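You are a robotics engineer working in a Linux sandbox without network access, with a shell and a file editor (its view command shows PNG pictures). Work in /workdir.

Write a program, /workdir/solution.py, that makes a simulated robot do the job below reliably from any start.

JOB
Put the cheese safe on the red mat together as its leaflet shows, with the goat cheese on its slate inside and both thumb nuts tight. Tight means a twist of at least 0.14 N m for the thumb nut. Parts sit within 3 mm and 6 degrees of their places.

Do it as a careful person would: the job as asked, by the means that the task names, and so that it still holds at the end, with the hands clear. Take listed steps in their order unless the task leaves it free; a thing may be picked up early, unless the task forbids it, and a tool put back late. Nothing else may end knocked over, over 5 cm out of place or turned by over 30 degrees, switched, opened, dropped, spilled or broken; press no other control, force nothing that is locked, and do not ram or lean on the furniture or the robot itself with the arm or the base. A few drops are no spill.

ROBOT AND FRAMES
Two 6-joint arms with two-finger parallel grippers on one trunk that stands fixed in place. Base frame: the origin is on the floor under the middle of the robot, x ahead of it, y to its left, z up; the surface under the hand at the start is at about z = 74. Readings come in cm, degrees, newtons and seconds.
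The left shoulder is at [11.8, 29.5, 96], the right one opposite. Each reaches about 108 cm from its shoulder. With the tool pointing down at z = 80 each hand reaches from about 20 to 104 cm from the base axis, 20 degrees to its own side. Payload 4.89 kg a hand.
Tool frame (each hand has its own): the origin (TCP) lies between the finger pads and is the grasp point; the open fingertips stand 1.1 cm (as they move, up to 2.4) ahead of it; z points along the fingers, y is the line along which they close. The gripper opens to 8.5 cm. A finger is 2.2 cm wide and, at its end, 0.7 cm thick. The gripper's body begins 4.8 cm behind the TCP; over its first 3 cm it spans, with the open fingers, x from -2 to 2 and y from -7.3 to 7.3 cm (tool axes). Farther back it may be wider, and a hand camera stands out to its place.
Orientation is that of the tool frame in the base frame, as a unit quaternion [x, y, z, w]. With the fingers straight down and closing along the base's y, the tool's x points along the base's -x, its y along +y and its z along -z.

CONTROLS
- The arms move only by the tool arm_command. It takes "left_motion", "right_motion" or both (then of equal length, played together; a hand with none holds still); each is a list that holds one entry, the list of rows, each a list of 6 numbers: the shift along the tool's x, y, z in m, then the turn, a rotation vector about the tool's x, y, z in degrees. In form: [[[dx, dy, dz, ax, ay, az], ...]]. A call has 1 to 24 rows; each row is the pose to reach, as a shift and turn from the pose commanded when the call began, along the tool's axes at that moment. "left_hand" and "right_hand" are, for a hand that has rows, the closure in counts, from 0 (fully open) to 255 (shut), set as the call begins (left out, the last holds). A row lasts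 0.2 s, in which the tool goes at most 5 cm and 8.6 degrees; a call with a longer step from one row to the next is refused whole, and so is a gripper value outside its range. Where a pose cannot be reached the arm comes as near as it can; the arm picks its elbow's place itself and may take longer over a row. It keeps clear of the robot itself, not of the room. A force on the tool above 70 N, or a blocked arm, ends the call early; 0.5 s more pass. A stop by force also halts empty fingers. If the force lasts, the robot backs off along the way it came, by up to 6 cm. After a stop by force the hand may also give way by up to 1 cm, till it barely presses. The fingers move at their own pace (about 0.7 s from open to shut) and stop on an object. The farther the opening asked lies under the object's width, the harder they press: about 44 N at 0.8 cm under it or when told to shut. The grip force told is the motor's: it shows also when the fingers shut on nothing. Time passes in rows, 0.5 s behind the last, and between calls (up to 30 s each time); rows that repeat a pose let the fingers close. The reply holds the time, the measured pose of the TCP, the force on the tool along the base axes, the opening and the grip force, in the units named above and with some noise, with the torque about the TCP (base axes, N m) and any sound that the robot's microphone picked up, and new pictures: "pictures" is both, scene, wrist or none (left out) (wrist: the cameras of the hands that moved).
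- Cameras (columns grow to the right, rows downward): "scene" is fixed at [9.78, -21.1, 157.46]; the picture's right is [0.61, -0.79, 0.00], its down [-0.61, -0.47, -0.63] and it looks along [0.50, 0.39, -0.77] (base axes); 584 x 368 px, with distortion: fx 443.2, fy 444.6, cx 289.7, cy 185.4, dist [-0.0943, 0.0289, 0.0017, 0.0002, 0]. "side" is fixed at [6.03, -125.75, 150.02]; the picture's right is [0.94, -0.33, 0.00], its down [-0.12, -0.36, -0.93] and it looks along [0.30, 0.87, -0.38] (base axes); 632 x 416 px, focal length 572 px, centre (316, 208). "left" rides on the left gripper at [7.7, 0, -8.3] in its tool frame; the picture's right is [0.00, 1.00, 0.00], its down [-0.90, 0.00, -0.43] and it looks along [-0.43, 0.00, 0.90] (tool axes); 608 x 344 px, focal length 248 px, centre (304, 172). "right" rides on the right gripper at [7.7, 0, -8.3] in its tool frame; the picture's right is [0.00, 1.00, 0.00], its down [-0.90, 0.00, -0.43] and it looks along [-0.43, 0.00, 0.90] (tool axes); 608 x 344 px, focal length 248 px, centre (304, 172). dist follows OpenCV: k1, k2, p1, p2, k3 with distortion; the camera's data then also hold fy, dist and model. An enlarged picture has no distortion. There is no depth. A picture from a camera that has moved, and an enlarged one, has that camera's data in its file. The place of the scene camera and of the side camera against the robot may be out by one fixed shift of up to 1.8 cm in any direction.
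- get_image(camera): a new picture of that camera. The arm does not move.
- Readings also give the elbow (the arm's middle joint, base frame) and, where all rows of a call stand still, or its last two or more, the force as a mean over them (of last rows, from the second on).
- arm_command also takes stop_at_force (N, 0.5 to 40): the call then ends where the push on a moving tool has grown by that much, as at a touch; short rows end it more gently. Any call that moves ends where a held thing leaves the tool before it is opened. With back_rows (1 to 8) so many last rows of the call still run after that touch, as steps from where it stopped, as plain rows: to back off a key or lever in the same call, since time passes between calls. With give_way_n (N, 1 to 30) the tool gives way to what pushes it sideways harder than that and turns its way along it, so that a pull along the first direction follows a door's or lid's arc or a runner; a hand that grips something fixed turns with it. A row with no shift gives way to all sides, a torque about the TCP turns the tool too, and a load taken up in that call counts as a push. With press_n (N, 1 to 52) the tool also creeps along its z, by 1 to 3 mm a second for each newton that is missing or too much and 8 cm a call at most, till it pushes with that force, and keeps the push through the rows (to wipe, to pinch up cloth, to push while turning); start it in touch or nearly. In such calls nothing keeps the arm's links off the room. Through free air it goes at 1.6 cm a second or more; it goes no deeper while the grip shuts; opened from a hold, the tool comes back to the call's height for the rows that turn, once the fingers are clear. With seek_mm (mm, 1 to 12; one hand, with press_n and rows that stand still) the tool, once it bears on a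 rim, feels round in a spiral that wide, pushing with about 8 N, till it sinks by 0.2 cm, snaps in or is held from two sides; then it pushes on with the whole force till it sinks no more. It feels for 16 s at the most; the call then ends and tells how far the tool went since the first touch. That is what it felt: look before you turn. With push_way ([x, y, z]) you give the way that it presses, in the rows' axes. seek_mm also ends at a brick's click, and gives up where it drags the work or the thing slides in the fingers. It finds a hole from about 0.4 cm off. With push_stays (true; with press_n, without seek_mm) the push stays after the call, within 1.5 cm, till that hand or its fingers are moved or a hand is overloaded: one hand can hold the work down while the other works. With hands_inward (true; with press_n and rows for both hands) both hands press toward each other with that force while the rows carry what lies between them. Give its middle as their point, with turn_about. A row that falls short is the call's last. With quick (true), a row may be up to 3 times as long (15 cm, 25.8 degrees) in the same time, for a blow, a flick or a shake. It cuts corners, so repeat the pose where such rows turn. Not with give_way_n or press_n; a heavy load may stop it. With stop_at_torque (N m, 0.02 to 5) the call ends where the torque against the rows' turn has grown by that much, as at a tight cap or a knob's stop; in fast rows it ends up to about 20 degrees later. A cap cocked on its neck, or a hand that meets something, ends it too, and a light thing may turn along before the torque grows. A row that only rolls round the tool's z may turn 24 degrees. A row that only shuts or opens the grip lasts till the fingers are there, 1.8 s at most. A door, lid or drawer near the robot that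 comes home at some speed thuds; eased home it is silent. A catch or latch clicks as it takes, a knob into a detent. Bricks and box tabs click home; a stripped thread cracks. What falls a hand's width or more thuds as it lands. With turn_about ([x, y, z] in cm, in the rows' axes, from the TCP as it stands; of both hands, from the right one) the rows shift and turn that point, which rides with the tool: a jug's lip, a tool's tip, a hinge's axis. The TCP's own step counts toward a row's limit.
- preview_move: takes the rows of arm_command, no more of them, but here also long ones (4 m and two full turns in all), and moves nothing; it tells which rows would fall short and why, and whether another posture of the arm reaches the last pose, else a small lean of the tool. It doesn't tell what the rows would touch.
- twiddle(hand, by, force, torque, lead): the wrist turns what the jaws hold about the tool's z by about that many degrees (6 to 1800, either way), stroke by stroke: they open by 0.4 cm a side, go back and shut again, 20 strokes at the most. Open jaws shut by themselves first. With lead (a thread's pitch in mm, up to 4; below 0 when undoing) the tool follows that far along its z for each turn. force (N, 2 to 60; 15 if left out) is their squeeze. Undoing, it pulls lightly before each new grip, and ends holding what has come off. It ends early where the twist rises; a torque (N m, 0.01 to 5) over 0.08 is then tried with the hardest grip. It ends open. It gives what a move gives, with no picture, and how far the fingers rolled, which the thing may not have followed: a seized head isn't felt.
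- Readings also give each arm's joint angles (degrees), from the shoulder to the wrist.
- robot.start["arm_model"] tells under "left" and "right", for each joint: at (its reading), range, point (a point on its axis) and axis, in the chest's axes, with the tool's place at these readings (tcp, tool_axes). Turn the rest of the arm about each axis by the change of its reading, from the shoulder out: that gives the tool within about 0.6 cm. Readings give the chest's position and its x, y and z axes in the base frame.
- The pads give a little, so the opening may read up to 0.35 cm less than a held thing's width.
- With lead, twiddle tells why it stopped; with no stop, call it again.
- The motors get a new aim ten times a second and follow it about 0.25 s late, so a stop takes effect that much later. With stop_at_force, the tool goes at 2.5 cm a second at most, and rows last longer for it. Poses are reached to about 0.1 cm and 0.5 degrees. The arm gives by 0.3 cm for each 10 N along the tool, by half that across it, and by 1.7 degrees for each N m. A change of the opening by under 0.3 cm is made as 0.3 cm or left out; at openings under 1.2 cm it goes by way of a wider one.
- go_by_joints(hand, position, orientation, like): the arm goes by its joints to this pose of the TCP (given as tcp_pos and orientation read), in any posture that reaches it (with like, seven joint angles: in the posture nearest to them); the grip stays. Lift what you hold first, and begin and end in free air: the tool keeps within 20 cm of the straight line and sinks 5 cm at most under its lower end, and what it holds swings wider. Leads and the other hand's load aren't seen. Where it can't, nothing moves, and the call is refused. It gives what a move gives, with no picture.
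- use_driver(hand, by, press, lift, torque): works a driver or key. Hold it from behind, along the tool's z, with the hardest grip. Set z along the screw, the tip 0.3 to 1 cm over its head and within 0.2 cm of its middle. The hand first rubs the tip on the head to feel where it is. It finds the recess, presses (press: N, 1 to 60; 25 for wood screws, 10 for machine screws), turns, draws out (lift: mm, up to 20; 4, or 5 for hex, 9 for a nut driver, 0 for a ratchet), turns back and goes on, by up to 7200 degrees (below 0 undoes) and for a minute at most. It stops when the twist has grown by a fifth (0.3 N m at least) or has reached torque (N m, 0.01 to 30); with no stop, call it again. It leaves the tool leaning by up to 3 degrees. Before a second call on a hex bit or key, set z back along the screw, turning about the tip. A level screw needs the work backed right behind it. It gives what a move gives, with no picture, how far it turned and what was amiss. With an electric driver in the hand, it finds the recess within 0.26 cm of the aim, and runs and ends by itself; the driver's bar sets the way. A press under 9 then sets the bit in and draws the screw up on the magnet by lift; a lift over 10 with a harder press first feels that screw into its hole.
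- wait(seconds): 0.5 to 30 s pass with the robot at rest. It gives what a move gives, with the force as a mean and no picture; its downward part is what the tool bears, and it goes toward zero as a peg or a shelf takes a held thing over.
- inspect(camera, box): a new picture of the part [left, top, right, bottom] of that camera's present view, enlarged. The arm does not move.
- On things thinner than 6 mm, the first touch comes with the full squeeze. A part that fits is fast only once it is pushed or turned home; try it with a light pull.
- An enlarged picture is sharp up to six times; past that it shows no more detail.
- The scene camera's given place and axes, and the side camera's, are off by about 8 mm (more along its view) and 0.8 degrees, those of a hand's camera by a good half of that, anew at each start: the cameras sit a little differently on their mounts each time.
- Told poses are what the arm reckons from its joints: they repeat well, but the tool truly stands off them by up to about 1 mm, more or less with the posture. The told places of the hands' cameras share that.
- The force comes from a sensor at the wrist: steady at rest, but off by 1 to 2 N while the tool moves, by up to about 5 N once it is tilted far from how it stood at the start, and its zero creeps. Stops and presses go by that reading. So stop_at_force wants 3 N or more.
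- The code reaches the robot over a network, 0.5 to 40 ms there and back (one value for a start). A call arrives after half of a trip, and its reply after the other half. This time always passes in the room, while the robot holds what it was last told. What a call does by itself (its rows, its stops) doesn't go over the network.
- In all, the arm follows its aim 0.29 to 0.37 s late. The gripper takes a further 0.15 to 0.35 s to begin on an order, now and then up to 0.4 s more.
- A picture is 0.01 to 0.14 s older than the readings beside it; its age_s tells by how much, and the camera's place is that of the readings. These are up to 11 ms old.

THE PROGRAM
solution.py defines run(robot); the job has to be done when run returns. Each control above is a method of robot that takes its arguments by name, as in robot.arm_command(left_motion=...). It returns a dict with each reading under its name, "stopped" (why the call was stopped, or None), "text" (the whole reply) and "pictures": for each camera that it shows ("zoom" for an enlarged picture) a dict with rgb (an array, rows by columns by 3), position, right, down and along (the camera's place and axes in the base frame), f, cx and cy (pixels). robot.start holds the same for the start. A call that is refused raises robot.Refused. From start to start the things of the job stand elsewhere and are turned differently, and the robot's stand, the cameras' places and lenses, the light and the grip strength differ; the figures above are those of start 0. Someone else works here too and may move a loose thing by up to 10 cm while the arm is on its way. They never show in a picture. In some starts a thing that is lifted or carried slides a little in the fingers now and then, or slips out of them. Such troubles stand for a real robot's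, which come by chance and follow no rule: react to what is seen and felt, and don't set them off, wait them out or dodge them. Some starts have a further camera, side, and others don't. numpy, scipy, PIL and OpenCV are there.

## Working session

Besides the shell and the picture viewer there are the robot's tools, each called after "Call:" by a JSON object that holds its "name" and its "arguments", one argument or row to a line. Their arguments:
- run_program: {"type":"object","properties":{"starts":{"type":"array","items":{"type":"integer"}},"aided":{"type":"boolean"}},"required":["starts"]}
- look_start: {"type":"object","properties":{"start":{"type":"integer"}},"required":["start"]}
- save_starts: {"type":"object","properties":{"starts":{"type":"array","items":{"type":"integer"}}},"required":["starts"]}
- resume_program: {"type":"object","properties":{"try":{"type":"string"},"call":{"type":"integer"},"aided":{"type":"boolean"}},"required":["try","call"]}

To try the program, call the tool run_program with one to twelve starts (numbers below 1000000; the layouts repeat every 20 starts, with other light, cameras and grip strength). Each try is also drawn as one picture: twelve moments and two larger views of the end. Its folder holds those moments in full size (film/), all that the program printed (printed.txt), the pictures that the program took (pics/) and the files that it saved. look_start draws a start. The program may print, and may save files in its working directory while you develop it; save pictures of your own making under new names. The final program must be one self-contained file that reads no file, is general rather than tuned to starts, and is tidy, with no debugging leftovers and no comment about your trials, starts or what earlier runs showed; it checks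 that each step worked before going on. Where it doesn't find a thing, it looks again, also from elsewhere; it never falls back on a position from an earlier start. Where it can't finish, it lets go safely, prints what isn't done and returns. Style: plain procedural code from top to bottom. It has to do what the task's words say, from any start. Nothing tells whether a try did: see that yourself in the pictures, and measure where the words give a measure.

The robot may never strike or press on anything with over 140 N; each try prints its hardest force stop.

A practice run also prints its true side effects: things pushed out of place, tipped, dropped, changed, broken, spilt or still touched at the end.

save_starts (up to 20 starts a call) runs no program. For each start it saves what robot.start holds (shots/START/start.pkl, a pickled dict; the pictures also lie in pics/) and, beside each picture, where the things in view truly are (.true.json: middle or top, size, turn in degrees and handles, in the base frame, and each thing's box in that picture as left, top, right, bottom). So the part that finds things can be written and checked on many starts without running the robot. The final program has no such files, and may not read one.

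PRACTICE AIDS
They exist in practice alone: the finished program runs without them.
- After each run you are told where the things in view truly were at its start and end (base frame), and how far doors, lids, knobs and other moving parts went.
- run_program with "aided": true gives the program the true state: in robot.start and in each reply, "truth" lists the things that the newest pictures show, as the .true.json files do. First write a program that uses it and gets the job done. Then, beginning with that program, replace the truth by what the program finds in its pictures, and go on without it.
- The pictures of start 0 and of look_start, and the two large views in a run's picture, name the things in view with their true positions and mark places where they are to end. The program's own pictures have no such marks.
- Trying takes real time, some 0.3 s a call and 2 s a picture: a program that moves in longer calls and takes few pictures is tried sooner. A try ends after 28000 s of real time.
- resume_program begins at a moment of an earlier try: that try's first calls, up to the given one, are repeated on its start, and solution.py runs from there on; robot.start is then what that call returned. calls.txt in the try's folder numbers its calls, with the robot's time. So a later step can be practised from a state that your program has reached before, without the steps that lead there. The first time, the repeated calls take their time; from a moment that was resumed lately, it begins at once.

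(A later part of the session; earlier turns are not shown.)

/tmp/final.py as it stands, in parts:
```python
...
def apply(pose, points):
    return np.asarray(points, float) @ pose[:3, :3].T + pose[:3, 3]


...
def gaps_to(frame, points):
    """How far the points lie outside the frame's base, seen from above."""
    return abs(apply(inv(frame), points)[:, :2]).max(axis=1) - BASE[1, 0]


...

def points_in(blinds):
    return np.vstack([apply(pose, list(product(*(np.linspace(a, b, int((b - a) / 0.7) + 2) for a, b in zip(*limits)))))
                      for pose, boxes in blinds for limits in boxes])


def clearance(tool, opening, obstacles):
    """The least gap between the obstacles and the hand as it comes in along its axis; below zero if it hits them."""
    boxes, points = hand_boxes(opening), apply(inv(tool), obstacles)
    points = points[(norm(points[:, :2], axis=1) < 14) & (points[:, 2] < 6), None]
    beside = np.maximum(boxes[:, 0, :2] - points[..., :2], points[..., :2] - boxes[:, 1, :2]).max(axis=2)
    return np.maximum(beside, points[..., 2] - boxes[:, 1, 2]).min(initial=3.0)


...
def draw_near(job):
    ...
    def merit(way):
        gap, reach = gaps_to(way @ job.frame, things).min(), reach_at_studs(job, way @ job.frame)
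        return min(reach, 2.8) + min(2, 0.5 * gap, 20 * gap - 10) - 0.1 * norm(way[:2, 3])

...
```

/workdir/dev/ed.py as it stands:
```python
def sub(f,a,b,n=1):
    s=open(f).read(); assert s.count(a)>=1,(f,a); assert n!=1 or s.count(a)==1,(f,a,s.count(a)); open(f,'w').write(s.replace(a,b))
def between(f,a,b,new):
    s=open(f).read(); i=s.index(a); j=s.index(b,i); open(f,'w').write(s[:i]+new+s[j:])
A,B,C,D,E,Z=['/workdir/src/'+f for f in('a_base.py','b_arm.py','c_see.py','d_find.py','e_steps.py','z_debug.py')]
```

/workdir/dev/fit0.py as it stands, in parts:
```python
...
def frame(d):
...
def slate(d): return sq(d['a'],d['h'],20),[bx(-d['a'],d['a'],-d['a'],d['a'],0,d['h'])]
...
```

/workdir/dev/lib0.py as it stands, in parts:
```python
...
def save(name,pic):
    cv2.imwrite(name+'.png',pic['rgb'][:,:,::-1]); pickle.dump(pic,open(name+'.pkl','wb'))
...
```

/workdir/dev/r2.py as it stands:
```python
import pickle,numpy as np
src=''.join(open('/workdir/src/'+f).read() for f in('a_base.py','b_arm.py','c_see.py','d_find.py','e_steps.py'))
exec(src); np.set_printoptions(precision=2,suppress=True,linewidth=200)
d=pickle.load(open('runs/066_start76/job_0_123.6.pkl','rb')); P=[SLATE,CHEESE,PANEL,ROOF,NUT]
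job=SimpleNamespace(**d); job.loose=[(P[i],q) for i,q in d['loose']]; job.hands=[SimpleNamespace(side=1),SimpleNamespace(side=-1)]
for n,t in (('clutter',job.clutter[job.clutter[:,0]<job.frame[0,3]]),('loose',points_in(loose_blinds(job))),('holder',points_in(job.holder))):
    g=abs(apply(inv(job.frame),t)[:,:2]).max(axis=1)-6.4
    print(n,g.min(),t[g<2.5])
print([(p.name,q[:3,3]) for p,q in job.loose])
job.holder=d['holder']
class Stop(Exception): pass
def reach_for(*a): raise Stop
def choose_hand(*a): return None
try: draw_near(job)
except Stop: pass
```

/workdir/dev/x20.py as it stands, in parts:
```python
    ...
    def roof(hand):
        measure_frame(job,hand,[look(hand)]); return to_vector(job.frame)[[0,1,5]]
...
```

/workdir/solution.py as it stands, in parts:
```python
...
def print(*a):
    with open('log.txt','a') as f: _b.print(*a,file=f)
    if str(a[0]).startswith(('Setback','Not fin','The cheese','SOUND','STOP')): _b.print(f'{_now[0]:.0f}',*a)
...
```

```bash
cd /workdir; python - <<'E'
exec(open('dev/ed.py').read())
between(E,'def points_in(','def clearance(','''def points_in(blinds):
    """A grid of points that fills these boxes."""
    grids = [apply(pose, list(product(*(np.linspace(a, b, int((b - a) / 0.7) + 2) for a, b in zip(*limits)))))
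             for pose, boxes in blinds for limits in boxes]
    return np.vstack([np.empty((0, 3)), *grids])


''')
sub(E,"gaps_to(way @ job.frame, things).min(), reach","gaps_to(way @ job.frame, things).min(initial=4), reach")
E
python dev/r2.py | tail -1; python dev/final.py solution.py; python -c "import solution; print('imports')"; cp solution.py dev/final_070.py; cp -r src dev/src_070
grep -n "open(\|pickle\|truth\|imwrite\|print(" solution.py; grep -n -i "trial\|debug\|layout\|earlier run\|todo" solution.py; grep -n "^ *#" solution.py | grep -v -- "-----" | cut -c1-170; sed -n '/^def reach_at_studs/,/^def over_seat/p' solution.py; tail -32 solution.py
```

```text
draw [-2.3   1.93] 3.6663424283970274 0.037087373089676134 2.8558555075254475
1491 lines
imports
1470:            print('Setback:', setback)
1486:        print('The cheese safe is together and both thumb nuts are tight.')
1489:        print(f'Not finished: {reason}. Still to be fitted: {undone}.')
99:# An edge sample is a point, the edge's direction and the extents of the two faces that meet there.
140:# A tint is a redness, a yellowness and a brightness against the table's white, and the spread of each.
165:# Of each part: its top's colour and height (face), the turn after which it repeats (0 if round) and the heights at
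166:# which it may rest (feet); its width between the fingers, their gape before, their squeeze and their tips' height.
194:# The frame as it is held by a post, with its origin under that post.
200:# A nut as it shows from any side, with its origin in the middle of the knurl. Its width is that from end to end.
208:# A panel's middle, its four rails, points along them about the middle, and the turns that map it onto itself.
216:# The leaflet's steps, with each part's seat on the frame. The brass studs are on the posts (+, +) and (-, -).
1125:# Ways to hold a panel: the tool's pose on it, the width between the fingers and their gape before. A side rail is
1126:# held by its faces, or pinched across, with one fingertip in the window's recess.
def reach_at_studs(job, frame):
    """The reach that the better hand has to spare over the farther stud."""
    return min(max(spare_reach(hand, frame @ shift(z=3) @ seat @ grip_of(NUT)) for hand in job.hands)
               for part, seat in STEPS if part is NUT)


def draw_near(job):
    """Slides the empty frame a little towards the robot, if a stud stands at the end of the arms' reach."""
    if reach_at_studs(job, job.frame) > 2.2:
        return
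    in_front = (job.clutter[:, 0] < job.frame[0, 3]) & (gaps_to(job.frame, job.clutter) > 1.2)
    things = np.vstack([job.clutter[in_front], points_in(loose_blinds(job) + job.holder)])

    def merit(way):
        gap, reach = gaps_to(way @ job.frame, things).min(initial=4), reach_at_studs(job, way @ job.frame)
        return min(reach, 2.8) + min(2, 0.5 * gap, 20 * gap - 10) - 0.1 * norm(way[:2, 3])

    way = max((turn(z=heading) @ shift(-length) @ turn(z=-heading)
               for heading, length in product(range(-70, 71, 10), np.arange(0, 4.1, 0.5))), key=merit)
    post = min((job.frame @ turn(z=quarter) @ HANDLE for quarter in QUARTERS), key=lambda pose: pose[0, 3])
    hand = choose_hand(job, post)
    reach_for(job, hand, HELD_FRAME, at_height(upright(post), TABLE))
    close_on(hand, HELD_FRAME, grip_of(HELD_FRAME), HELD_FRAME.width, HELD_FRAME.gape)
    move(hand, way @ hand.tool, 0.2, stop_at_force=10)
    release(hand)
    rise(hand)
    goal = job.frame = way @ job.frame
    survey(job)
    if apart(job.frame, goal) > 1:
        raise Setback('the frame could not be drawn nearer')


def over_seat(job, hand, seat, height):


def persist(job, step, *arguments):
    """Does a step. After a setback it frees the hands, surveys the table again and starts the step over."""
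    job.setbacks = 0
    while job.setbacks < 8:
        try:
            if job.setbacks and job.loose is not None:
                survey(job)
            return step(job, *arguments)
        except Setback as setback:
            print('Setback:', setback)
            job.setbacks += 1
            free_hands(job)
    raise Setback('eight tries at one step failed')


def run(robot):
    job = SimpleNamespace(hands=[new_hand(robot, name) for name in ('left', 'right')], frame=None, loose=None,
                          clutter=None, clearing=None, holder=[], panel_spots=[], nut_spots=[], upset=set(), done=[],
                          misses=[], surveys=0, setbacks=0)
    try:
        persist(job, find_frame)
        persist(job, survey)
        persist(job, draw_near)
        for part, seat in STEPS:
            persist(job, install, part, seat)
        print('The cheese safe is together and both thumb nuts are tight.')
    except (Setback, robot.Refused) as reason:
        undone = ', '.join(part.name for part, _ in STEPS[len(job.done):])
        print(f'Not finished: {reason}. Still to be fitted: {undone}.')
    free_hands(job)
```

Call:
{"name": "run_program", "arguments": {
  "starts": [122,123,124,125,126,127,128,130,131,133,139,156]
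}}

```text
start 122: the program ran to its end; ended at 1776 s after 668 calls; force stops 0; side effects: none; picture: runs/070_start122/film.png
truly, at the start (base frame, cm): cheese safe frame middle [61.2, 6.0, 79.7], turned -88.0 degrees; cheese slate middle [67.3, -25.2, 74.6], turned -178.0 degrees; goat cheese box middle [72.2, 3.3, 75.4], turned 76.0 degrees; gauze panel middle [55.0, 21.8, 78.7], turned -77.0 degrees; gauze panel middle [59.0, 22.8, 78.7], turned -77.0 degrees; gauze panel middle [63.1, 23.7, 78.7], turned -77.0 degrees; gauze panel middle [67.2, 24.7, 78.7], turned -77.0 degrees; cheese safe roof middle [55.0, -15.4, 75.6], turned -171.0 degrees; thumb nut middle [47.5, 3.1, 74.8], turned -98.0 degrees; thumb nut middle [42.7, 14.8, 74.8], turned -163.0 degrees; transformer cover middle [68.0, 38.5, 76.3], turned -90.0 degrees; small valve middle [57.0, 40.0, 77.7], turned -40.0 degrees; control knob middle [57.5, 33.7, 74.9], turned -130.0 degrees; small valve middle [51.0, 40.0, 77.7], turned -125.0 degrees; short valve holder middle [54.0, 40.0, 74.8], turned -90.0 degrees; leaflet middle [88.4, 55.0, 87.3], turned -90.0 degrees
truly, at the end (base frame, cm): cheese safe frame middle [61.2, 6.1, 79.7], turned -89.0 degrees; cheese slate middle [61.2, 6.1, 75.4], turned -89.0 degrees; goat cheese box middle [61.2, 6.0, 77.5], turned 96.0 degrees; gauze panel middle [66.4, 6.2, 79.4], turned -89.0 degrees; gauze panel middle [61.3, 0.8, 79.4], turned 1.0 degrees; gauze panel middle [61.1, 11.4, 79.4], turned 1.0 degrees; gauze panel middle [56.0, 5.9, 79.4], turned -89.0 degrees; cheese safe roof middle [61.2, 6.0, 85.4], turned -179.0 degrees; thumb nut middle [55.7, 11.4, 85.5], turned -24.0 degrees; thumb nut middle [66.7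, 0.8, 85.5], turned -159.0 degrees; small valve middle [51.0, 40.0, 77.7], turned -125.0 degrees; grinding ring middle [52.0, -55.0, 74.9], turned -90.0 degrees; small valve middle [57.0, 40.0, 77.7], turned -40.0 degrees; grinder spindle middle [57.0, -45.0, 80.7], turned -90.0 degrees; valve amplifier middle [57.5, 55.0, 78.3], turned -90.0 degrees; short valve holder middle [54.0, 40.0, 74.8], turned -90.0 degrees
Setback: the thumb nut slipped out of the fingers
Setback: the hand met something on its way to the thumb nut
The cheese safe is together and both thumb nuts are tight.

start 123: the program ran to its end; ended at 1610 s after 704 calls; force stops 0; side effects: none; picture: runs/070_start123/film.png
truly, at the start (base frame, cm): cheese safe frame middle [70.2, -4.5, 79.7], turned 170.0 degrees; cheese slate middle [74.0, -31.8, 74.6], turned 170.0 degrees; goat cheese box middle [73.1, -18.5, 75.4], turned -124.0 degrees; gauze panel middle [59.8, 13.0, 78.7], turned -94.0 degrees; gauze panel middle [63.9, 12.7, 78.7], turned -94.0 degrees; gauze panel middle [68.1, 12.4, 78.7], turned -94.0 degrees; gauze panel middle [72.3, 12.2, 78.7], turned -94.0 degrees; cheese safe roof middle [56.7, -25.9, 75.6], turned 48.0 degrees; thumb nut middle [59.7, -7.9, 74.8], turned -118.0 degrees; thumb nut middle [44.7, -9.1, 74.8], turned 41.0 degrees; grinder spring middle [59.0, -38.5, 75.0], turned -90.0 degrees; grinder body middle [69.0, -43.5, 78.3], turned -90.0 degrees; grinding cone middle [57.0, -45.0, 74.9], turned -90.0 degrees; small valve middle [56.0, 30.0, 77.7], turned -125.0 degrees; small valve middle [62.0, 30.0, 77.7], turned -40.0 degrees; control knob middle [56.0, 23.7, 74.9], turned -30.0 degrees
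truly, at the end (base frame, cm): cheese safe frame middle [70.2, -4.7, 79.7], turned 169.0 degrees; cheese slate middle [70.2, -4.7, 75.4], turned 169.0 degrees; goat cheese box middle [70.2, -4.7, 77.5], turned 168.0 degrees; gauze panel middle [75.4, -5.8, 79.4], turned -102.0 degrees; gauze panel middle [69.2, -9.8, 79.4], turned 169.0 degrees; gauze panel middle [65.1, -3.7, 79.4], turned -101.0 degrees; gauze panel middle [71.3, 0.4, 79.4], turned -11.0 degrees; cheese safe roof middle [70.2, -4.7, 85.4], turned -11.0 degrees; thumb nut middle [63.9, -8.9, 85.5], turned -163.0 degrees; thumb nut middle [76.6, -0.5, 85.5], turned -6.0 degrees; grinding cone middle [57.0, -45.0, 74.9], turned -90.0 degrees; small valve middle [56.0, 30.0, 77.7], turned -125.0 degrees; valve amplifier middle [62.5, 45.0, 78.3], turned -90.0 degrees; grinder spring middle [59.0, -38.5, 75.0], turned -90.0 degrees; grinder spindle middle [62.0, -55.0, 80.7], turned -90.0 degrees; grinding ring middle [57.0, -65.0, 74.9], turned -90.0 degrees
Setback: the slate slipped out of the fingers
Setback: the slate slipped out of the fingers
Setback: the cheese does not sit in its place
Setback: the roof slipped out of the fingers
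The cheese safe is together and both thumb nuts are tight.

start 124: the program ran to its end; ended at 1293 s after 526 calls; force stops 0; side effects: none; picture: runs/070_start124/film.png
truly, at the start (base frame, cm): cheese safe frame middle [60.2, -0.1, 79.7], turned -102.0 degrees; cheese slate middle [69.5, -21.1, 74.6], turned 34.0 degrees; goat cheese box middle [67.2, -11.8, 75.4], turned -180.0 degrees; gauze panel middle [44.5, 15.7, 78.7], turned -93.0 degrees; gauze panel middle [48.7, 15.5, 78.7], turned -93.0 degrees; gauze panel middle [52.9, 15.3, 78.7], turned -93.0 degrees; gauze panel middle [57.0, 15.1, 78.7], turned -93.0 degrees; cheese safe roof middle [51.1, -17.8, 75.6], turned -23.0 degrees; thumb nut middle [41.7, -6.2, 74.8], turned -112.0 degrees; thumb nut middle [74.3, 6.5, 74.8], turned 73.0 degrees; grinder body middle [64.0, -38.5, 78.3], turned -90.0 degrees; grinder spring middle [54.0, -33.5, 75.0], turned -90.0 degrees; small valve middle [51.0, 35.0, 77.7], turned -125.0 degrees; grinding cone middle [52.0, -40.0, 74.9], turned -90.0 degrees; small valve middle [57.0, 35.0, 77.7], turned -40.0 degrees; panel holder middle [50.8, 15.4, 74.8], turned -93.0 degrees
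truly, at the end (base frame, cm): cheese safe frame middle [60.1, -0.3, 79.7], turned -104.0 degrees; cheese slate middle [60.1, -0.2, 75.4], turned 76.0 degrees; goat cheese box middle [60.2, -0.2, 77.5], turned 96.0 degrees; gauze panel middle [58.9, -5.3, 79.4], turned 166.0 degrees; gauze panel middle [65.1, -1.5, 79.4], turned -104.0 degrees; gauze panel middle [55.0, 1.0, 79.4], turned -104.0 degrees; gauze panel middle [61.4, 4.8, 79.4], turned -14.0 degrees; cheese safe roof middle [60.1, -0.3, 85.4], turned -14.0 degrees; thumb nut middle [64.0, -6.8, 85.5], turned -174.0 degrees; thumb nut middle [56.1, 6.3, 85.5], turned 72.0 degrees; small valve middle [51.0, 35.0, 77.7], turned -125.0 degrees; grinding cone middle [52.0, -40.0, 74.9], turned -90.0 degrees; valve amplifier middle [57.5, 50.0, 78.3], turned -90.0 degrees; grinder spindle middle [57.0, -50.0, 80.7], turned -90.0 degrees; grinding ring middle [52.0, -60.0, 74.9], turned -90.0 degrees; small valve middle [57.0, 35.0, 77.7], turned -40.0 degrees
Setback: the roof is not where it seemed to be
The cheese safe is together and both thumb nuts are tight.

start 125: the program ran to its end; ended at 1602 s after 604 calls; force stops 0; side effects: none; picture: runs/070_start125/film.png
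truly, at the start (base frame, cm): cheese safe frame middle [55.8, 5.3, 79.7], turned -96.0 degrees; cheese slate middle [71.2, -27.4, 74.6], turned 86.0 degrees; goat cheese box middle [64.6, -9.8, 75.4], turned -130.0 degrees; gauze panel middle [49.4, 23.8, 78.7], turned -101.0 degrees; gauze panel middle [53.6, 23.0, 78.7], turned -101.0 degrees; gauze panel middle [57.7, 22.2, 78.7], turned -101.0 degrees; gauze panel middle [61.8, 21.4, 78.7], turned -101.0 degrees; cheese safe roof middle [39.9, -19.0, 75.6], turned 70.0 degrees; thumb nut middle [66.0, 1.2, 74.8], turned 59.0 degrees; thumb nut middle [71.1, 8.7, 74.8], turned -75.0 degrees; small valve middle [57.0, 40.0, 77.7], turned -40.0 degrees; small valve middle [51.0, 40.0, 77.7], turned -125.0 degrees; transformer cover middle [68.0, 38.5, 76.3], turned -90.0 degrees; short valve holder middle [54.0, 40.0, 74.8], turned -90.0 degrees; control knob middle [57.5, 33.7, 74.9], turned -130.0 degrees; valve amplifier middle [57.5, 55.0, 78.3], turned -90.0 degrees
truly, at the end (base frame, cm): cheese safe frame middle [55.8, 5.3, 79.7], turned -97.0 degrees; cheese slate middle [55.8, 5.3, 75.4], turned 84.0 degrees; goat cheese box middle [55.7, 5.3, 77.5], turned 137.0 degrees; gauze panel middle [55.2, 0.1, 79.4], turned 173.0 degrees; gauze panel middle [50.5, 5.9, 79.4], turned 83.0 degrees; gauze panel middle [61.0, 4.8, 79.4], turned 83.0 degrees; gauze panel middle [56.4, 10.5, 79.4], turned 173.0 degrees; cheese safe roof middle [55.8, 5.3, 85.4], turned 83.0 degrees; thumb nut middle [51.0, 11.3, 85.5], turned -173.0 degrees; thumb nut middle [60.5, -0.7, 85.5], turned -42.0 degrees; small valve middle [51.0, 40.0, 77.7], turned -125.0 degrees; grinding ring middle [52.0, -55.0, 74.9], turned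 -90.0 degrees; small valve middle [57.0, 40.0, 77.7], turned -40.0 degrees; grinder spindle middle [57.0, -45.0, 80.7], turned -90.0 degrees; valve amplifier middle [57.5, 55.0, 78.3], turned -90.0 degrees; short valve holder middle [54.0, 40.0, 74.8], turned -90.0 degrees
Setback: the cheese is not where it seemed to be
Setback: there is no room for the hand over the thumb nut
The cheese safe is together and both thumb nuts are tight.

start 126: the program ran to its end; ended at 1311 s after 452 calls; force stops 0; side effects: none; picture: runs/070_start126/film.png
truly, at the start (base frame, cm): cheese safe frame middle [51.8, -6.4, 79.7], turned -81.0 degrees; cheese slate middle [69.9, -24.5, 74.6], turned 33.0 degrees; goat cheese box middle [68.2, -2.0, 75.4], turned -160.0 degrees; gauze panel middle [55.1, 12.8, 78.7], turned -89.0 degrees; gauze panel middle [59.3, 12.9, 78.7], turned -89.0 degrees; gauze panel middle [63.5, 13.0, 78.7], turned -89.0 degrees; gauze panel middle [67.7, 13.1, 78.7], turned -89.0 degrees; cheese safe roof middle [53.1, -26.4, 75.6], turned 64.0 degrees; thumb nut middle [68.1, -9.5, 74.8], turned 148.0 degrees; thumb nut middle [39.4, -4.6, 74.8], turned -119.0 degrees; small valve middle [57.0, 30.0, 77.7], turned -40.0 degrees; small valve middle [51.0, 30.0, 77.7], turned -125.0 degrees; control knob middle [57.5, 23.7, 74.9], turned -130.0 degrees; transformer cover middle [68.0, 28.5, 76.3], turned -90.0 degrees; control knob middle [51.0, 23.7, 74.9], turned -30.0 degrees; panel holder middle [61.4, 12.9, 74.8], turned -89.0 degrees
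truly, at the end (base frame, cm): cheese safe frame middle [51.9, -6.5, 79.7], turned -83.0 degrees; cheese slate middle [51.9, -6.5, 75.4], turned 8.0 degrees; goat cheese box middle [51.9, -6.5, 77.5], turned 167.0 degrees; gauze panel middle [51.2, -1.3, 79.4], turned 7.0 degrees; gauze panel middle [52.5, -11.7, 79.4], turned 7.0 degrees; gauze panel middle [46.7, -7.2, 79.4], turned -83.0 degrees; gauze panel middle [57.1, -5.8, 79.4], turned -83.0 degrees; cheese safe roof middle [51.9, -6.6, 85.4], turned 97.0 degrees; thumb nut middle [57.9, -11.2, 85.5], turned 99.0 degrees; thumb nut middle [45.8, -1.9, 85.5], turned -141.0 degrees; grinding cone middle [52.0, -45.0, 74.9], turned -90.0 degrees; valve amplifier middle [57.5, 45.0, 78.3], turned -90.0 degrees; grinder spindle middle [57.0, -55.0, 80.7], turned -90.0 degrees; grinder spring middle [54.0, -38.5, 75.0], turned -90.0 degrees; grinder body middle [64.0, -43.5, 78.3], turned -90.0 degrees; grinding ring middle [52.0, -65.0, 74.9], turned -90.0 degrees
The cheese safe is together and both thumb nuts are tight.

start 127: the program ran to its end; ended at 1315 s after 520 calls; force stops 0; side effects: none; picture: runs/070_start127/film.png
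truly, at the start (base frame, cm): cheese safe frame middle [59.4, -1.7, 79.7], turned 164.0 degrees; cheese slate middle [64.8, -20.0, 74.6], turned 76.0 degrees; goat cheese box middle [72.2, -9.8, 75.4], turned -44.0 degrees; gauze panel middle [48.5, 16.4, 78.7], turned -75.0 degrees; gauze panel middle [52.5, 17.5, 78.7], turned -75.0 degrees; gauze panel middle [56.6, 18.6, 78.7], turned -75.0 degrees; gauze panel middle [60.6, 19.8, 78.7], turned -75.0 degrees; cheese safe roof middle [43.7, -20.7, 75.6], turned 23.0 degrees; thumb nut middle [47.8, 3.7, 74.8], turned 90.0 degrees; thumb nut middle [39.6, 22.8, 74.8], turned -21.0 degrees; transformer cover middle [68.0, 33.5, 76.3], turned -90.0 degrees; small valve middle [57.0, 35.0, 77.7], turned -40.0 degrees; small valve middle [51.0, 35.0, 77.7], turned -125.0 degrees; control knob middle [57.5, 28.7, 74.9], turned -130.0 degrees; short valve holder middle [54.0, 35.0, 74.8], turned -90.0 degrees; grinder spring middle [54.0, -33.5, 75.0], turned -90.0 degrees
truly, at the end (base frame, cm): cheese safe frame middle [59.4, -1.9, 79.7], turned 164.0 degrees; cheese slate middle [59.4, -1.9, 75.4], turned 74.0 degrees; goat cheese box middle [59.4, -1.9, 77.5], turned -90.0 degrees; gauze panel middle [64.5, -3.4, 79.4], turned -106.0 degrees; gauze panel middle [60.8, 3.1, 79.4], turned -16.0 degrees; gauze panel middle [54.4, -0.5, 79.4], turned -106.0 degrees; gauze panel middle [57.9, -7.0, 79.4], turned -16.0 degrees; cheese safe roof middle [59.4, -1.9, 85.4], turned -16.0 degrees; thumb nut middle [52.7, -5.6, 85.5], turned 47.0 degrees; thumb nut middle [66.1, 1.8, 85.5], turned -36.0 degrees; small valve middle [51.0, 35.0, 77.7], turned -125.0 degrees; grinding cone middle [52.0, -40.0, 74.9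], turned -90.0 degrees; grinder spindle middle [57.0, -50.0, 80.7], turned -90.0 degrees; valve amplifier middle [57.5, 50.0, 78.3], turned -90.0 degrees; grinding ring middle [52.0, -60.0, 74.9], turned -90.0 degrees; small valve middle [57.0, 35.0, 77.7], turned -40.0 degrees
Setback: the roof slipped out of the fingers
The cheese safe is together and both thumb nuts are tight.

start 128: the program ran to its end; ended at 1685 s after 669 calls; force stops 0; side effects: none; picture: runs/070_start128/film.png
truly, at the start (base frame, cm): cheese safe frame middle [63.4, -4.3, 79.7], turned -84.0 degrees; cheese slate middle [73.9, -29.6, 74.6], turned -85.0 degrees; goat cheese box middle [78.1, -7.7, 75.4], turned 12.0 degrees; gauze panel middle [48.4, 11.1, 78.7], turned -82.0 degrees; gauze panel middle [52.6, 11.7, 78.7], turned -82.0 degrees; gauze panel middle [56.8, 12.2, 78.7], turned -82.0 degrees; gauze panel middle [60.9, 12.8, 78.7], turned -82.0 degrees; cheese safe roof middle [55.2, -26.8, 75.6], turned 165.0 degrees; thumb nut middle [76.2, -20.7, 74.8], turned 52.0 degrees; thumb nut middle [73.9, 1.0, 74.8], turned 98.0 degrees; grinder body middle [69.0, -43.5, 78.3], turned -90.0 degrees; grinder spring middle [59.0, -38.5, 75.0], turned -90.0 degrees; grinding cone middle [57.0, -45.0, 74.9], turned -90.0 degrees; small valve middle [56.0, 30.0, 77.7], turned -125.0 degrees; grinder spindle middle [62.0, -55.0, 80.7], turned -90.0 degrees; small valve middle [62.0, 30.0, 77.7], turned -40.0 degrees
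truly, at the end (base frame, cm): cheese safe frame middle [63.4, -4.4, 79.7], turned -85.0 degrees; cheese slate middle [63.4, -4.4, 75.4], turned -84.0 degrees; goat cheese box middle [63.4, -4.4, 77.5], turned 28.0 degrees; gauze panel middle [63.9, -9.6, 79.4], turned -175.0 degrees; gauze panel middle [68.6, -3.9, 79.4], turned -85.0 degrees; gauze panel middle [62.9, 0.8, 79.4], turned 5.0 degrees; gauze panel middle [58.2, -4.9, 79.4], turned -85.0 degrees; cheese safe roof middle [63.4, -4.4, 85.4], turned -175.0 degrees; thumb nut middle [69.3, -9.3, 85.5], turned 36.0 degrees; thumb nut middle [57.5, 0.5, 85.5], turned -106.0 degrees; grinding cone middle [57.0, -45.0, 74.9], turned -90.0 degrees; small valve middle [56.0, 30.0, 77.7], turned -125.0 degrees; valve amplifier middle [62.5, 45.0, 78.3], turned -90.0 degrees; grinder spring middle [59.0, -38.5, 75.0], turned -90.0 degrees; grinder spindle middle [62.0, -55.0, 80.7], turned -90.0 degrees; grinding ring middle [57.0, -65.0, 74.9], turned -90.0 degrees
Setback: the cheese is not where it seemed to be
Setback: the cheese slipped out of the fingers
Setback: there is no room for the hand over the thumb nut
The cheese safe is together and both thumb nuts are tight.

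start 130: the program ran to its end; ended at 1208 s after 470 calls; force stops 0; side effects: none; picture: runs/070_start130/film.png
truly, at the start (base frame, cm): cheese safe frame middle [66.8, -11.0, 79.7], turned 101.0 degrees; cheese slate middle [68.8, -29.1, 74.6], turned 164.0 degrees; goat cheese box middle [61.6, -40.9, 75.4], turned -96.0 degrees; gauze panel middle [42.1, 7.0, 78.7], turned -107.0 degrees; gauze panel middle [46.1, 5.9, 78.7], turned -107.0 degrees; gauze panel middle [50.2, 4.7, 78.7], turned -107.0 degrees; gauze panel middle [54.2, 3.5, 78.7], turned -107.0 degrees; cheese safe roof middle [48.5, -31.9, 75.6], turned -173.0 degrees; thumb nut middle [43.3, -13.1, 74.8], turned -58.0 degrees; thumb nut middle [62.0, 11.1, 74.8], turned -113.0 degrees; grinder body middle [64.0, -48.5, 78.3], turned -90.0 degrees; grinder spring middle [54.0, -43.5, 75.0], turned -90.0 degrees; small valve middle [57.0, 25.0, 77.7], turned -40.0 degrees; small valve middle [51.0, 25.0, 77.7], turned -125.0 degrees; grinding cone middle [52.0, -50.0, 74.9], turned -90.0 degrees; control knob middle [57.5, 18.7, 74.9], turned -130.0 degrees
truly, at the end (base frame, cm): cheese safe frame middle [66.8, -10.9, 79.7], turned 99.0 degrees; cheese slate middle [66.8, -10.9, 75.4], turned -171.0 degrees; goat cheese box middle [66.9, -10.9, 77.5], turned -67.0 degrees; gauze panel middle [67.6, -16.1, 79.4], turned -171.0 degrees; gauze panel middle [66.0, -5.7, 79.4], turned -171.0 degrees; gauze panel middle [72.0, -10.1, 79.4], turned -81.0 degrees; gauze panel middle [61.7, -11.7, 79.4], turned -81.0 degrees; cheese safe roof middle [66.8, -10.9, 85.4], turned -171.0 degrees; thumb nut middle [73.0, -15.4, 85.5], turned -81.0 degrees; thumb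 nut middle [60.6, -6.4, 85.5], turned -93.0 degrees; grinding cone middle [52.0, -50.0, 74.9], turned -90.0 degrees; grinder spring middle [54.0, -43.5, 75.0], turned -90.0 degrees; valve amplifier middle [57.5, 40.0, 78.3], turned -90.0 degrees; grinder spindle middle [57.0, -60.0, 80.7], turned -90.0 degrees; grinder body middle [64.0, -48.5, 78.3], turned -90.0 degrees; long valve holder middle [58.5, 56.5, 74.8], turned -90.0 degrees
The cheese safe is together and both thumb nuts are tight.

start 131: the program ran to its end; ended at 1230 s after 450 calls; force stops 0; side effects: none; picture: runs/070_start131/film.png
truly, at the start (base frame, cm): cheese safe frame middle [72.3, 2.8, 79.7], turned -100.0 degrees; cheese slate middle [85.5, -22.3, 74.6], turned -55.0 degrees; goat cheese box middle [85.3, 6.9, 75.4], turned 34.0 degrees; gauze panel middle [73.0, 22.3, 78.7], turned -81.0 degrees; gauze panel middle [77.1, 22.9, 78.7], turned -81.0 degrees; gauze panel middle [81.3, 23.6, 78.7], turned -81.0 degrees; gauze panel middle [85.4, 24.3, 78.7], turned -81.0 degrees; cheese safe roof middle [53.0, -10.1, 75.6], turned 74.0 degrees; thumb nut middle [48.4, 15.3, 74.8], turned -87.0 degrees; thumb nut middle [56.4, 7.2, 74.8], turned 156.0 degrees; small valve middle [66.0, 40.0, 77.7], turned -125.0 degrees; small valve middle [72.0, 40.0, 77.7], turned -40.0 degrees; control knob middle [66.0, 33.7, 74.9], turned -30.0 degrees; short valve holder middle [69.0, 40.0, 74.8], turned -90.0 degrees; control knob middle [72.5, 33.7, 74.9], turned -130.0 degrees; transformer cover middle [83.0, 38.5, 76.3], turned -90.0 degrees
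truly, at the end (base frame, cm): cheese safe frame middle [72.1, 2.8, 79.7], turned -101.0 degrees; cheese slate middle [72.1, 2.8, 75.4], turned -11.0 degrees; goat cheese box middle [72.1, 2.8, 77.5], turned -17.0 degrees; gauze panel middle [77.2, 1.8, 79.4], turned -101.0 degrees; gauze panel middle [66.9, 3.8, 79.4], turned -101.0 degrees; gauze panel middle [73.1, 7.9, 79.4], turned -11.0 degrees; gauze panel middle [71.1, -2.4, 79.4], turned -11.0 degrees; cheese safe roof middle [72.1, 2.8, 85.4], turned 79.0 degrees; thumb nut middle [76.4, -3.5, 85.5], turned -141.0 degrees; thumb nut middle [67.8, 9.1, 85.5], turned 156.0 degrees; small valve middle [66.0, 40.0, 77.7], turned -125.0 degrees; grinding ring middle [67.0, -55.0, 74.9], turned -90.0 degrees; grinding cone middle [67.0, -35.0, 74.9], turned -90.0 degrees; control knob middle [66.0, 33.7, 74.9], turned -30.0 degrees; short valve holder middle [69.0, 40.0, 74.8], turned -90.0 degrees
The cheese safe is together and both thumb nuts are tight.

start 133: the program ran to its end; ended at 1210 s after 488 calls; force stops 0; side effects: none; picture: runs/070_start133/film.png
truly, at the start (base frame, cm): cheese safe frame middle [60.9, 4.8, 79.7], turned -92.0 degrees; cheese slate middle [72.1, -20.9, 74.6], turned -33.0 degrees; goat cheese box middle [48.3, -27.3, 75.4], turned 15.0 degrees; gauze panel middle [44.8, 20.9, 78.7], turned -99.0 degrees; gauze panel middle [49.0, 20.2, 78.7], turned -99.0 degrees; gauze panel middle [53.1, 19.6, 78.7], turned -99.0 degrees; gauze panel middle [57.3, 19.0, 78.7], turned -99.0 degrees; cheese safe roof middle [39.1, -12.4, 75.6], turned 153.0 degrees; thumb nut middle [66.7, -12.2, 74.8], turned -109.0 degrees; thumb nut middle [38.0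, 16.4, 74.8], turned -13.0 degrees; panel holder middle [51.1, 19.9, 74.8], turned -99.0 degrees; grinder spring middle [54.0, -28.5, 75.0], turned -90.0 degrees; grinder body middle [64.0, -33.5, 78.3], turned -90.0 degrees; control knob middle [57.5, 33.7, 74.9], turned -130.0 degrees; small valve middle [57.0, 40.0, 77.7], turned -40.0 degrees; grinding cone middle [52.0, -35.0, 74.9], turned -90.0 degrees
truly, at the end (base frame, cm): cheese safe frame middle [60.8, 4.6, 79.7], turned -92.0 degrees; cheese slate middle [60.8, 4.6, 75.4], turned -2.0 degrees; goat cheese box middle [60.7, 4.6, 77.5], turned 12.0 degrees; gauze panel middle [60.6, -0.6, 79.4], turned -2.0 degrees; gauze panel middle [55.6, 4.8, 79.4], turned -92.0 degrees; gauze panel middle [66.1, 4.5, 79.4], turned -92.0 degrees; gauze panel middle [61.0, 9.9, 79.4], turned -2.0 degrees; cheese safe roof middle [60.8, 4.6, 85.4], turned 178.0 degrees; thumb nut middle [66.0, -0.9, 85.5], turned -136.0 degrees; thumb nut middle [55.6, 10.2, 85.5], turned 2.0 degrees; small valve middle [51.0, 40.0, 77.7], turned -125.0 degrees; grinding ring middle [52.0, -55.0, 74.9], turned -90.0 degrees; small valve middle [57.0, 40.0, 77.7], turned -40.0 degrees; grinder spindle middle [57.0, -45.0, 80.7], turned -90.0 degrees; valve amplifier middle [57.5, 55.0, 78.3], turned -90.0 degrees; short valve holder middle [54.0, 40.0, 74.8], turned -90.0 degrees
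The cheese safe is together and both thumb nuts are tight.

start 139: the program ran to its end; ended at 1232 s after 477 calls; force stops 0; side effects: none; picture: runs/070_start139/film.png
truly, at the start (base frame, cm): cheese safe frame middle [71.0, 8.2, 79.7], turned -112.0 degrees; cheese slate middle [77.7, -12.6, 74.6], turned -176.0 degrees; goat cheese box middle [55.7, 8.3, 75.4], turned -171.0 degrees; gauze panel middle [68.3, 25.7, 78.7], turned -88.0 degrees; gauze panel middle [72.5, 25.9, 78.7], turned -88.0 degrees; gauze panel middle [76.7, 26.1, 78.7], turned -88.0 degrees; gauze panel middle [80.9, 26.2, 78.7], turned -88.0 degrees; cheese safe roof middle [57.0, -11.1, 75.6], turned 96.0 degrees; thumb nut middle [52.5, 23.3, 74.8], turned -75.0 degrees; thumb nut middle [63.0, 24.4, 74.8], turned -157.0 degrees; small valve middle [61.0, 45.0, 77.7], turned -125.0 degrees; control knob middle [61.0, 38.7, 74.9], turned -30.0 degrees; small valve middle [67.0, 45.0, 77.7], turned -40.0 degrees; grinder spring middle [64.0, -23.5, 75.0], turned -90.0 degrees; short valve holder middle [64.0, 45.0, 74.8], turned -90.0 degrees; control knob middle [67.5, 38.7, 74.9], turned -130.0 degrees
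truly, at the end (base frame, cm): cheese safe frame middle [70.9, 8.2, 79.7], turned -112.0 degrees; cheese slate middle [70.9, 8.3, 75.4], turned -112.0 degrees; goat cheese box middle [70.9, 8.2, 77.5], turned -134.0 degrees; gauze panel middle [75.7, 6.2, 79.4], turned 68.0 degrees; gauze panel middle [72.8, 13.1, 79.4], turned -22.0 degrees; gauze panel middle [68.8, 3.3, 79.4], turned -22.0 degrees; gauze panel middle [66.0, 10.2, 79.4], turned 68.0 degrees; cheese safe roof middle [70.8, 8.2, 85.4], turned 68.0 degrees; thumb nut middle [67.9, 15.3, 85.5], turned -96.0 degrees; thumb nut middle [73.8, 1.2, 85.5], turned -177.0 degrees; small valve middle [61.0, 45.0, 77.7], turned -125.0 degrees; grinding ring middle [62.0, -50.0, 74.9], turned -90.0 degrees; control knob middle [61.0, 38.7, 74.9], turned -30.0 degrees; small valve middle [67.0, 45.0, 77.7], turned -40.0 degrees; short valve holder middle [64.0, 45.0, 74.8], turned -90.0 degrees; grinder spindle middle [67.0, -40.0, 80.7], turned -90.0 degrees
The cheese safe is together and both thumb nuts are tight.

start 156: the program ran to its end; ended at 1697 s after 648 calls; force stops 0; side effects: none; picture: runs/070_start156/film.png
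truly, at the start (base frame, cm): cheese safe frame middle [83.7, 1.4, 79.7], turned -2.0 degrees; cheese slate middle [79.1, -19.7, 74.6], turned 36.0 degrees; goat cheese box middle [83.5, -30.0, 75.4], turned -137.0 degrees; gauze panel middle [55.0, 10.3, 78.7], turned -85.0 degrees; gauze panel middle [59.2, 10.7, 78.7], turned -85.0 degrees; gauze panel middle [63.4, 11.1, 78.7], turned -85.0 degrees; gauze panel middle [67.5, 11.5, 78.7], turned -85.0 degrees; cheese safe roof middle [61.9, -17.5, 75.6], turned 48.0 degrees; thumb nut middle [74.4, 13.4, 74.8], turned -3.0 degrees; thumb nut middle [71.4, -2.3, 74.8], turned -89.0 degrees; grinder spring middle [69.0, -33.5, 75.0], turned -90.0 degrees; grinding cone middle [67.0, -40.0, 74.9], turned -90.0 degrees; grinder body middle [79.0, -38.5, 78.3], turned -90.0 degrees; small valve middle [66.0, 35.0, 77.7], turned -125.0 degrees; control knob middle [66.0, 28.7, 74.9], turned -30.0 degrees; grinder spindle middle [72.0, -50.0, 80.7], turned -90.0 degrees
truly, at the end (base frame, cm): cheese safe frame middle [81.2, 2.8, 79.7], turned -3.0 degrees; cheese slate middle [81.2, 2.8, 75.4], turned -3.0 degrees; goat cheese box middle [81.2, 2.8, 77.5], turned -49.0 degrees; gauze panel middle [81.4, 8.1, 79.4], turned -2.0 degrees; gauze panel middle [76.0, 3.1, 79.4], turned -93.0 degrees; gauze panel middle [86.4, 2.6, 79.4], turned -93.0 degrees; gauze panel middle [81.0, -2.4, 79.4], turned 177.0 degrees; cheese safe roof middle [81.2, 2.8, 85.4], turned 87.0 degrees; thumb nut middle [75.6, -2.3, 85.5], turned -94.0 degrees; thumb nut middle [86.9, 8.0, 85.5], turned 0.0 degrees; small valve middle [66.0, 35.0, 77.7], turned -125.0 degrees; grinding cone middle [67.0, -40.0, 74.9], turned -90.0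 degrees
Setback: the cheese is not where it seemed to be
Setback: there is no room for the hand over the thumb nut
The cheese safe is together and both thumb nuts are tight.
```

```bash
cd /workdir; cat > dev/chk.py <<'E'
import numpy as np
# frame(x,y,yaw) slate(x,y,yaw) cheese(x,y) 4 panels(x,y,yaw) roof(x,y,yaw) 2 nuts(x,y), from the reported true end places
T={122:"61.2 6.1 -89 61.2 6.1 -89 61.2 6.0 66.4 6.2 -89 61.3 .8 1 61.1 11.4 1 56 5.9 -89 61.2 6 -179 55.7 11.4 66.7 .8",
123:"70.2 -4.7 169 70.2 -4.7 169 70.2 -4.7 75.4 -5.8 -102 69.2 -9.8 169 65.1 -3.7 -101 71.3 .4 -11 70.2 -4.7 -11 63.9 -8.9 76.6 -.5",
124:"60.1 -.3 -104 60.1 -.2 76 60.2 -.2 58.9 -5.3 166 65.1 -1.5 -104 55 1 -104 61.4 4.8 -14 60.1 -.3 -14 64 -6.8 56.1 6.3",
125:"55.8 5.3 -97 55.8 5.3 84 55.7 5.3 55.2 .1 173 50.5 5.9 83 61 4.8 83 56.4 10.5 173 55.8 5.3 83 51 11.3 60.5 -.7",
126:"51.9 -6.5 -83 51.9 -6.5 8 51.9 -6.5 51.2 -1.3 7 52.5 -11.7 7 46.7 -7.2 -83 57.1 -5.8 -83 51.9 -6.6 97 57.9 -11.2 45.8 -1.9",
127:"59.4 -1.9 164 59.4 -1.9 74 59.4 -1.9 64.5 -3.4 -106 60.8 3.1 -16 54.4 -.5 -106 57.9 -7 -16 59.4 -1.9 -16 52.7 -5.6 66.1 1.8",
128:"63.4 -4.4 -85 63.4 -4.4 -84 63.4 -4.4 63.9 -9.6 -175 68.6 -3.9 -85 62.9 .8 5 58.2 -4.9 -85 63.4 -4.4 -175 69.3 -9.3 57.5 .5",
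130:"66.8 -10.9 99 66.8 -10.9 -171 66.9 -10.9 67.6 -16.1 -171 66 -5.7 -171 72 -10.1 -81 61.7 -11.7 -81 66.8 -10.9 -171 73 -15.4 60.6 -6.4",
131:"72.1 2.8 -101 72.1 2.8 -11 72.1 2.8 77.2 1.8 -101 66.9 3.8 -101 73.1 7.9 -11 71.1 -2.4 -11 72.1 2.8 79 76.4 -3.5 67.8 9.1",
133:"60.8 4.6 -92 60.8 4.6 -2 60.7 4.6 60.6 -.6 -2 55.6 4.8 -92 66.1 4.5 -92 61 9.9 -2 60.8 4.6 178 66 -.9 55.6 10.2",
139:"70.9 8.2 -112 70.9 8.3 -112 70.9 8.2 75.7 6.2 68 72.8 13.1 -22 68.8 3.3 -22 66 10.2 68 70.8 8.2 68 67.9 15.3 73.8 1.2",
156:"81.2 2.8 -3 81.2 2.8 -3 81.2 2.8 81.4 8.1 -2 76 3.1 -93 86.4 2.6 -93 81 -2.4 177 81.2 2.8 87 75.6 -2.3 86.9 8"}
for s,t in T.items():
    v=np.array(t.split(),float); z=lambda i:(complex(*v[i:i+2])-complex(*v[:2]))*np.exp(-1j*np.radians(v[2])); Q=1j**np.arange(4)
    d=[abs(z(3)),abs(z(6)),abs(z(20))]+[abs(z(i)-5.25*Q).min() for i in(8,11,14,17)]+[abs(z(i)-(5.45+5.45j)*Q).min() for i in(23,25)]
    a=[abs((v[i+2]-v[2]+45)%90-45) for i in(3,8,11,14,17,20)]
    print(s,'worst %.1f mm, %.0f deg'%(10*max(d),max(a)))
E
python dev/chk.py; cmp solution.py dev/final_070.py && echo same; python -c "
from PIL import Image
a,b=[Image.open(f'runs/070_start{s}/film.png') for s in(122,123)]
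W=Image.new('RGB',(a.width*2,a.height)); W.paste(a,(0,0)); W.paste(b,(a.width,0)); W.resize((2000,782),Image.LANCZOS).save('dev/t.png')"
```

```text
122 worst 1.2 mm, 0 deg
123 worst 1.4 mm, 1 deg
124 worst 1.4 mm, 0 deg
125 worst 1.4 mm, 1 deg
126 worst 1.5 mm, 1 deg
127 worst 0.8 mm, 0 deg
128 worst 0.5 mm, 1 deg
130 worst 1.0 mm, 0 deg
131 worst 0.9 mm, 0 deg
133 worst 1.5 mm, 0 deg
139 worst 1.5 mm, 0 deg
156 worst 1.4 mm, 1 deg
same
```

View /workdir/dev/t.png

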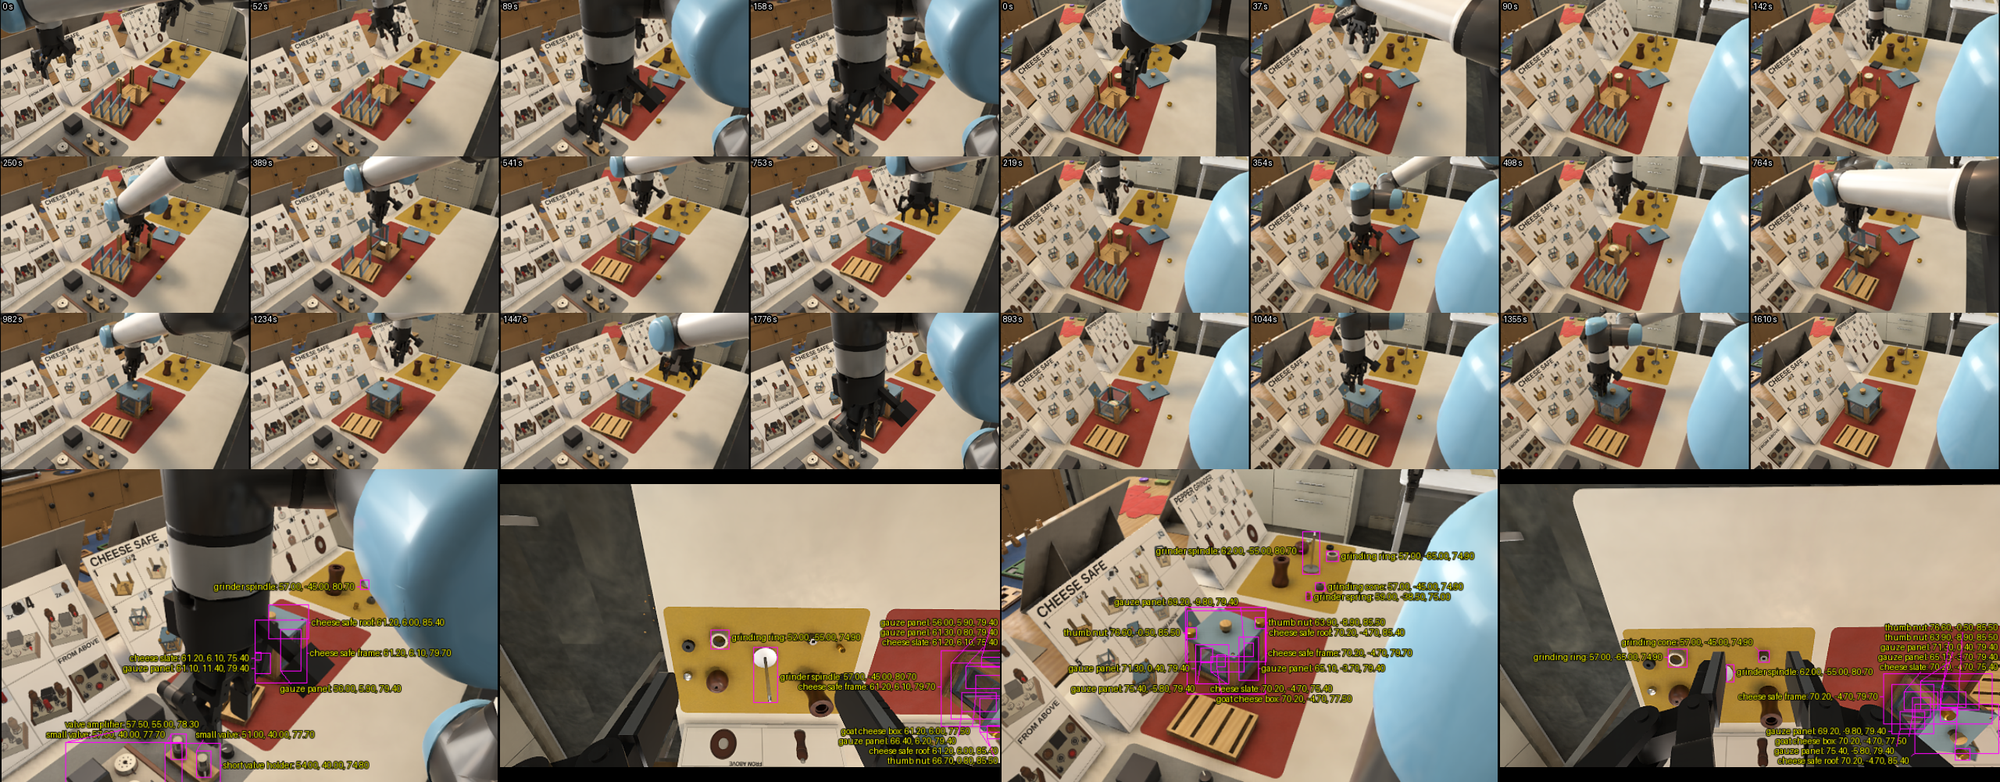

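```bash
cd /workdir && cmp solution.py dev/final_070.py && echo "identical to tested build" && python -c "import ast;ast.parse(open('solution.py').read());print('parses')" && wc -l solution.py && echo "--- file access / aid use:" && (grep -nE "open\(|pickle|np\.load|np\.save|imread|imwrite|\.save\(|truth|import os" solution.py || echo none) && echo "--- imports:" && grep -nE "^(import|from) " solution.py
```

```text
identical to tested build
parses
1490 solution.py
--- file access / aid use:
none
--- imports:
5:from contextlib import suppress
6:from itertools import product
7:from types import SimpleNamespace
9:import cv2
10:import numpy as np
11:from numpy.linalg import inv, norm
12:from scipy.ndimage import distance_transform_edt
13:from scipy.spatial.transform import Rotation
```

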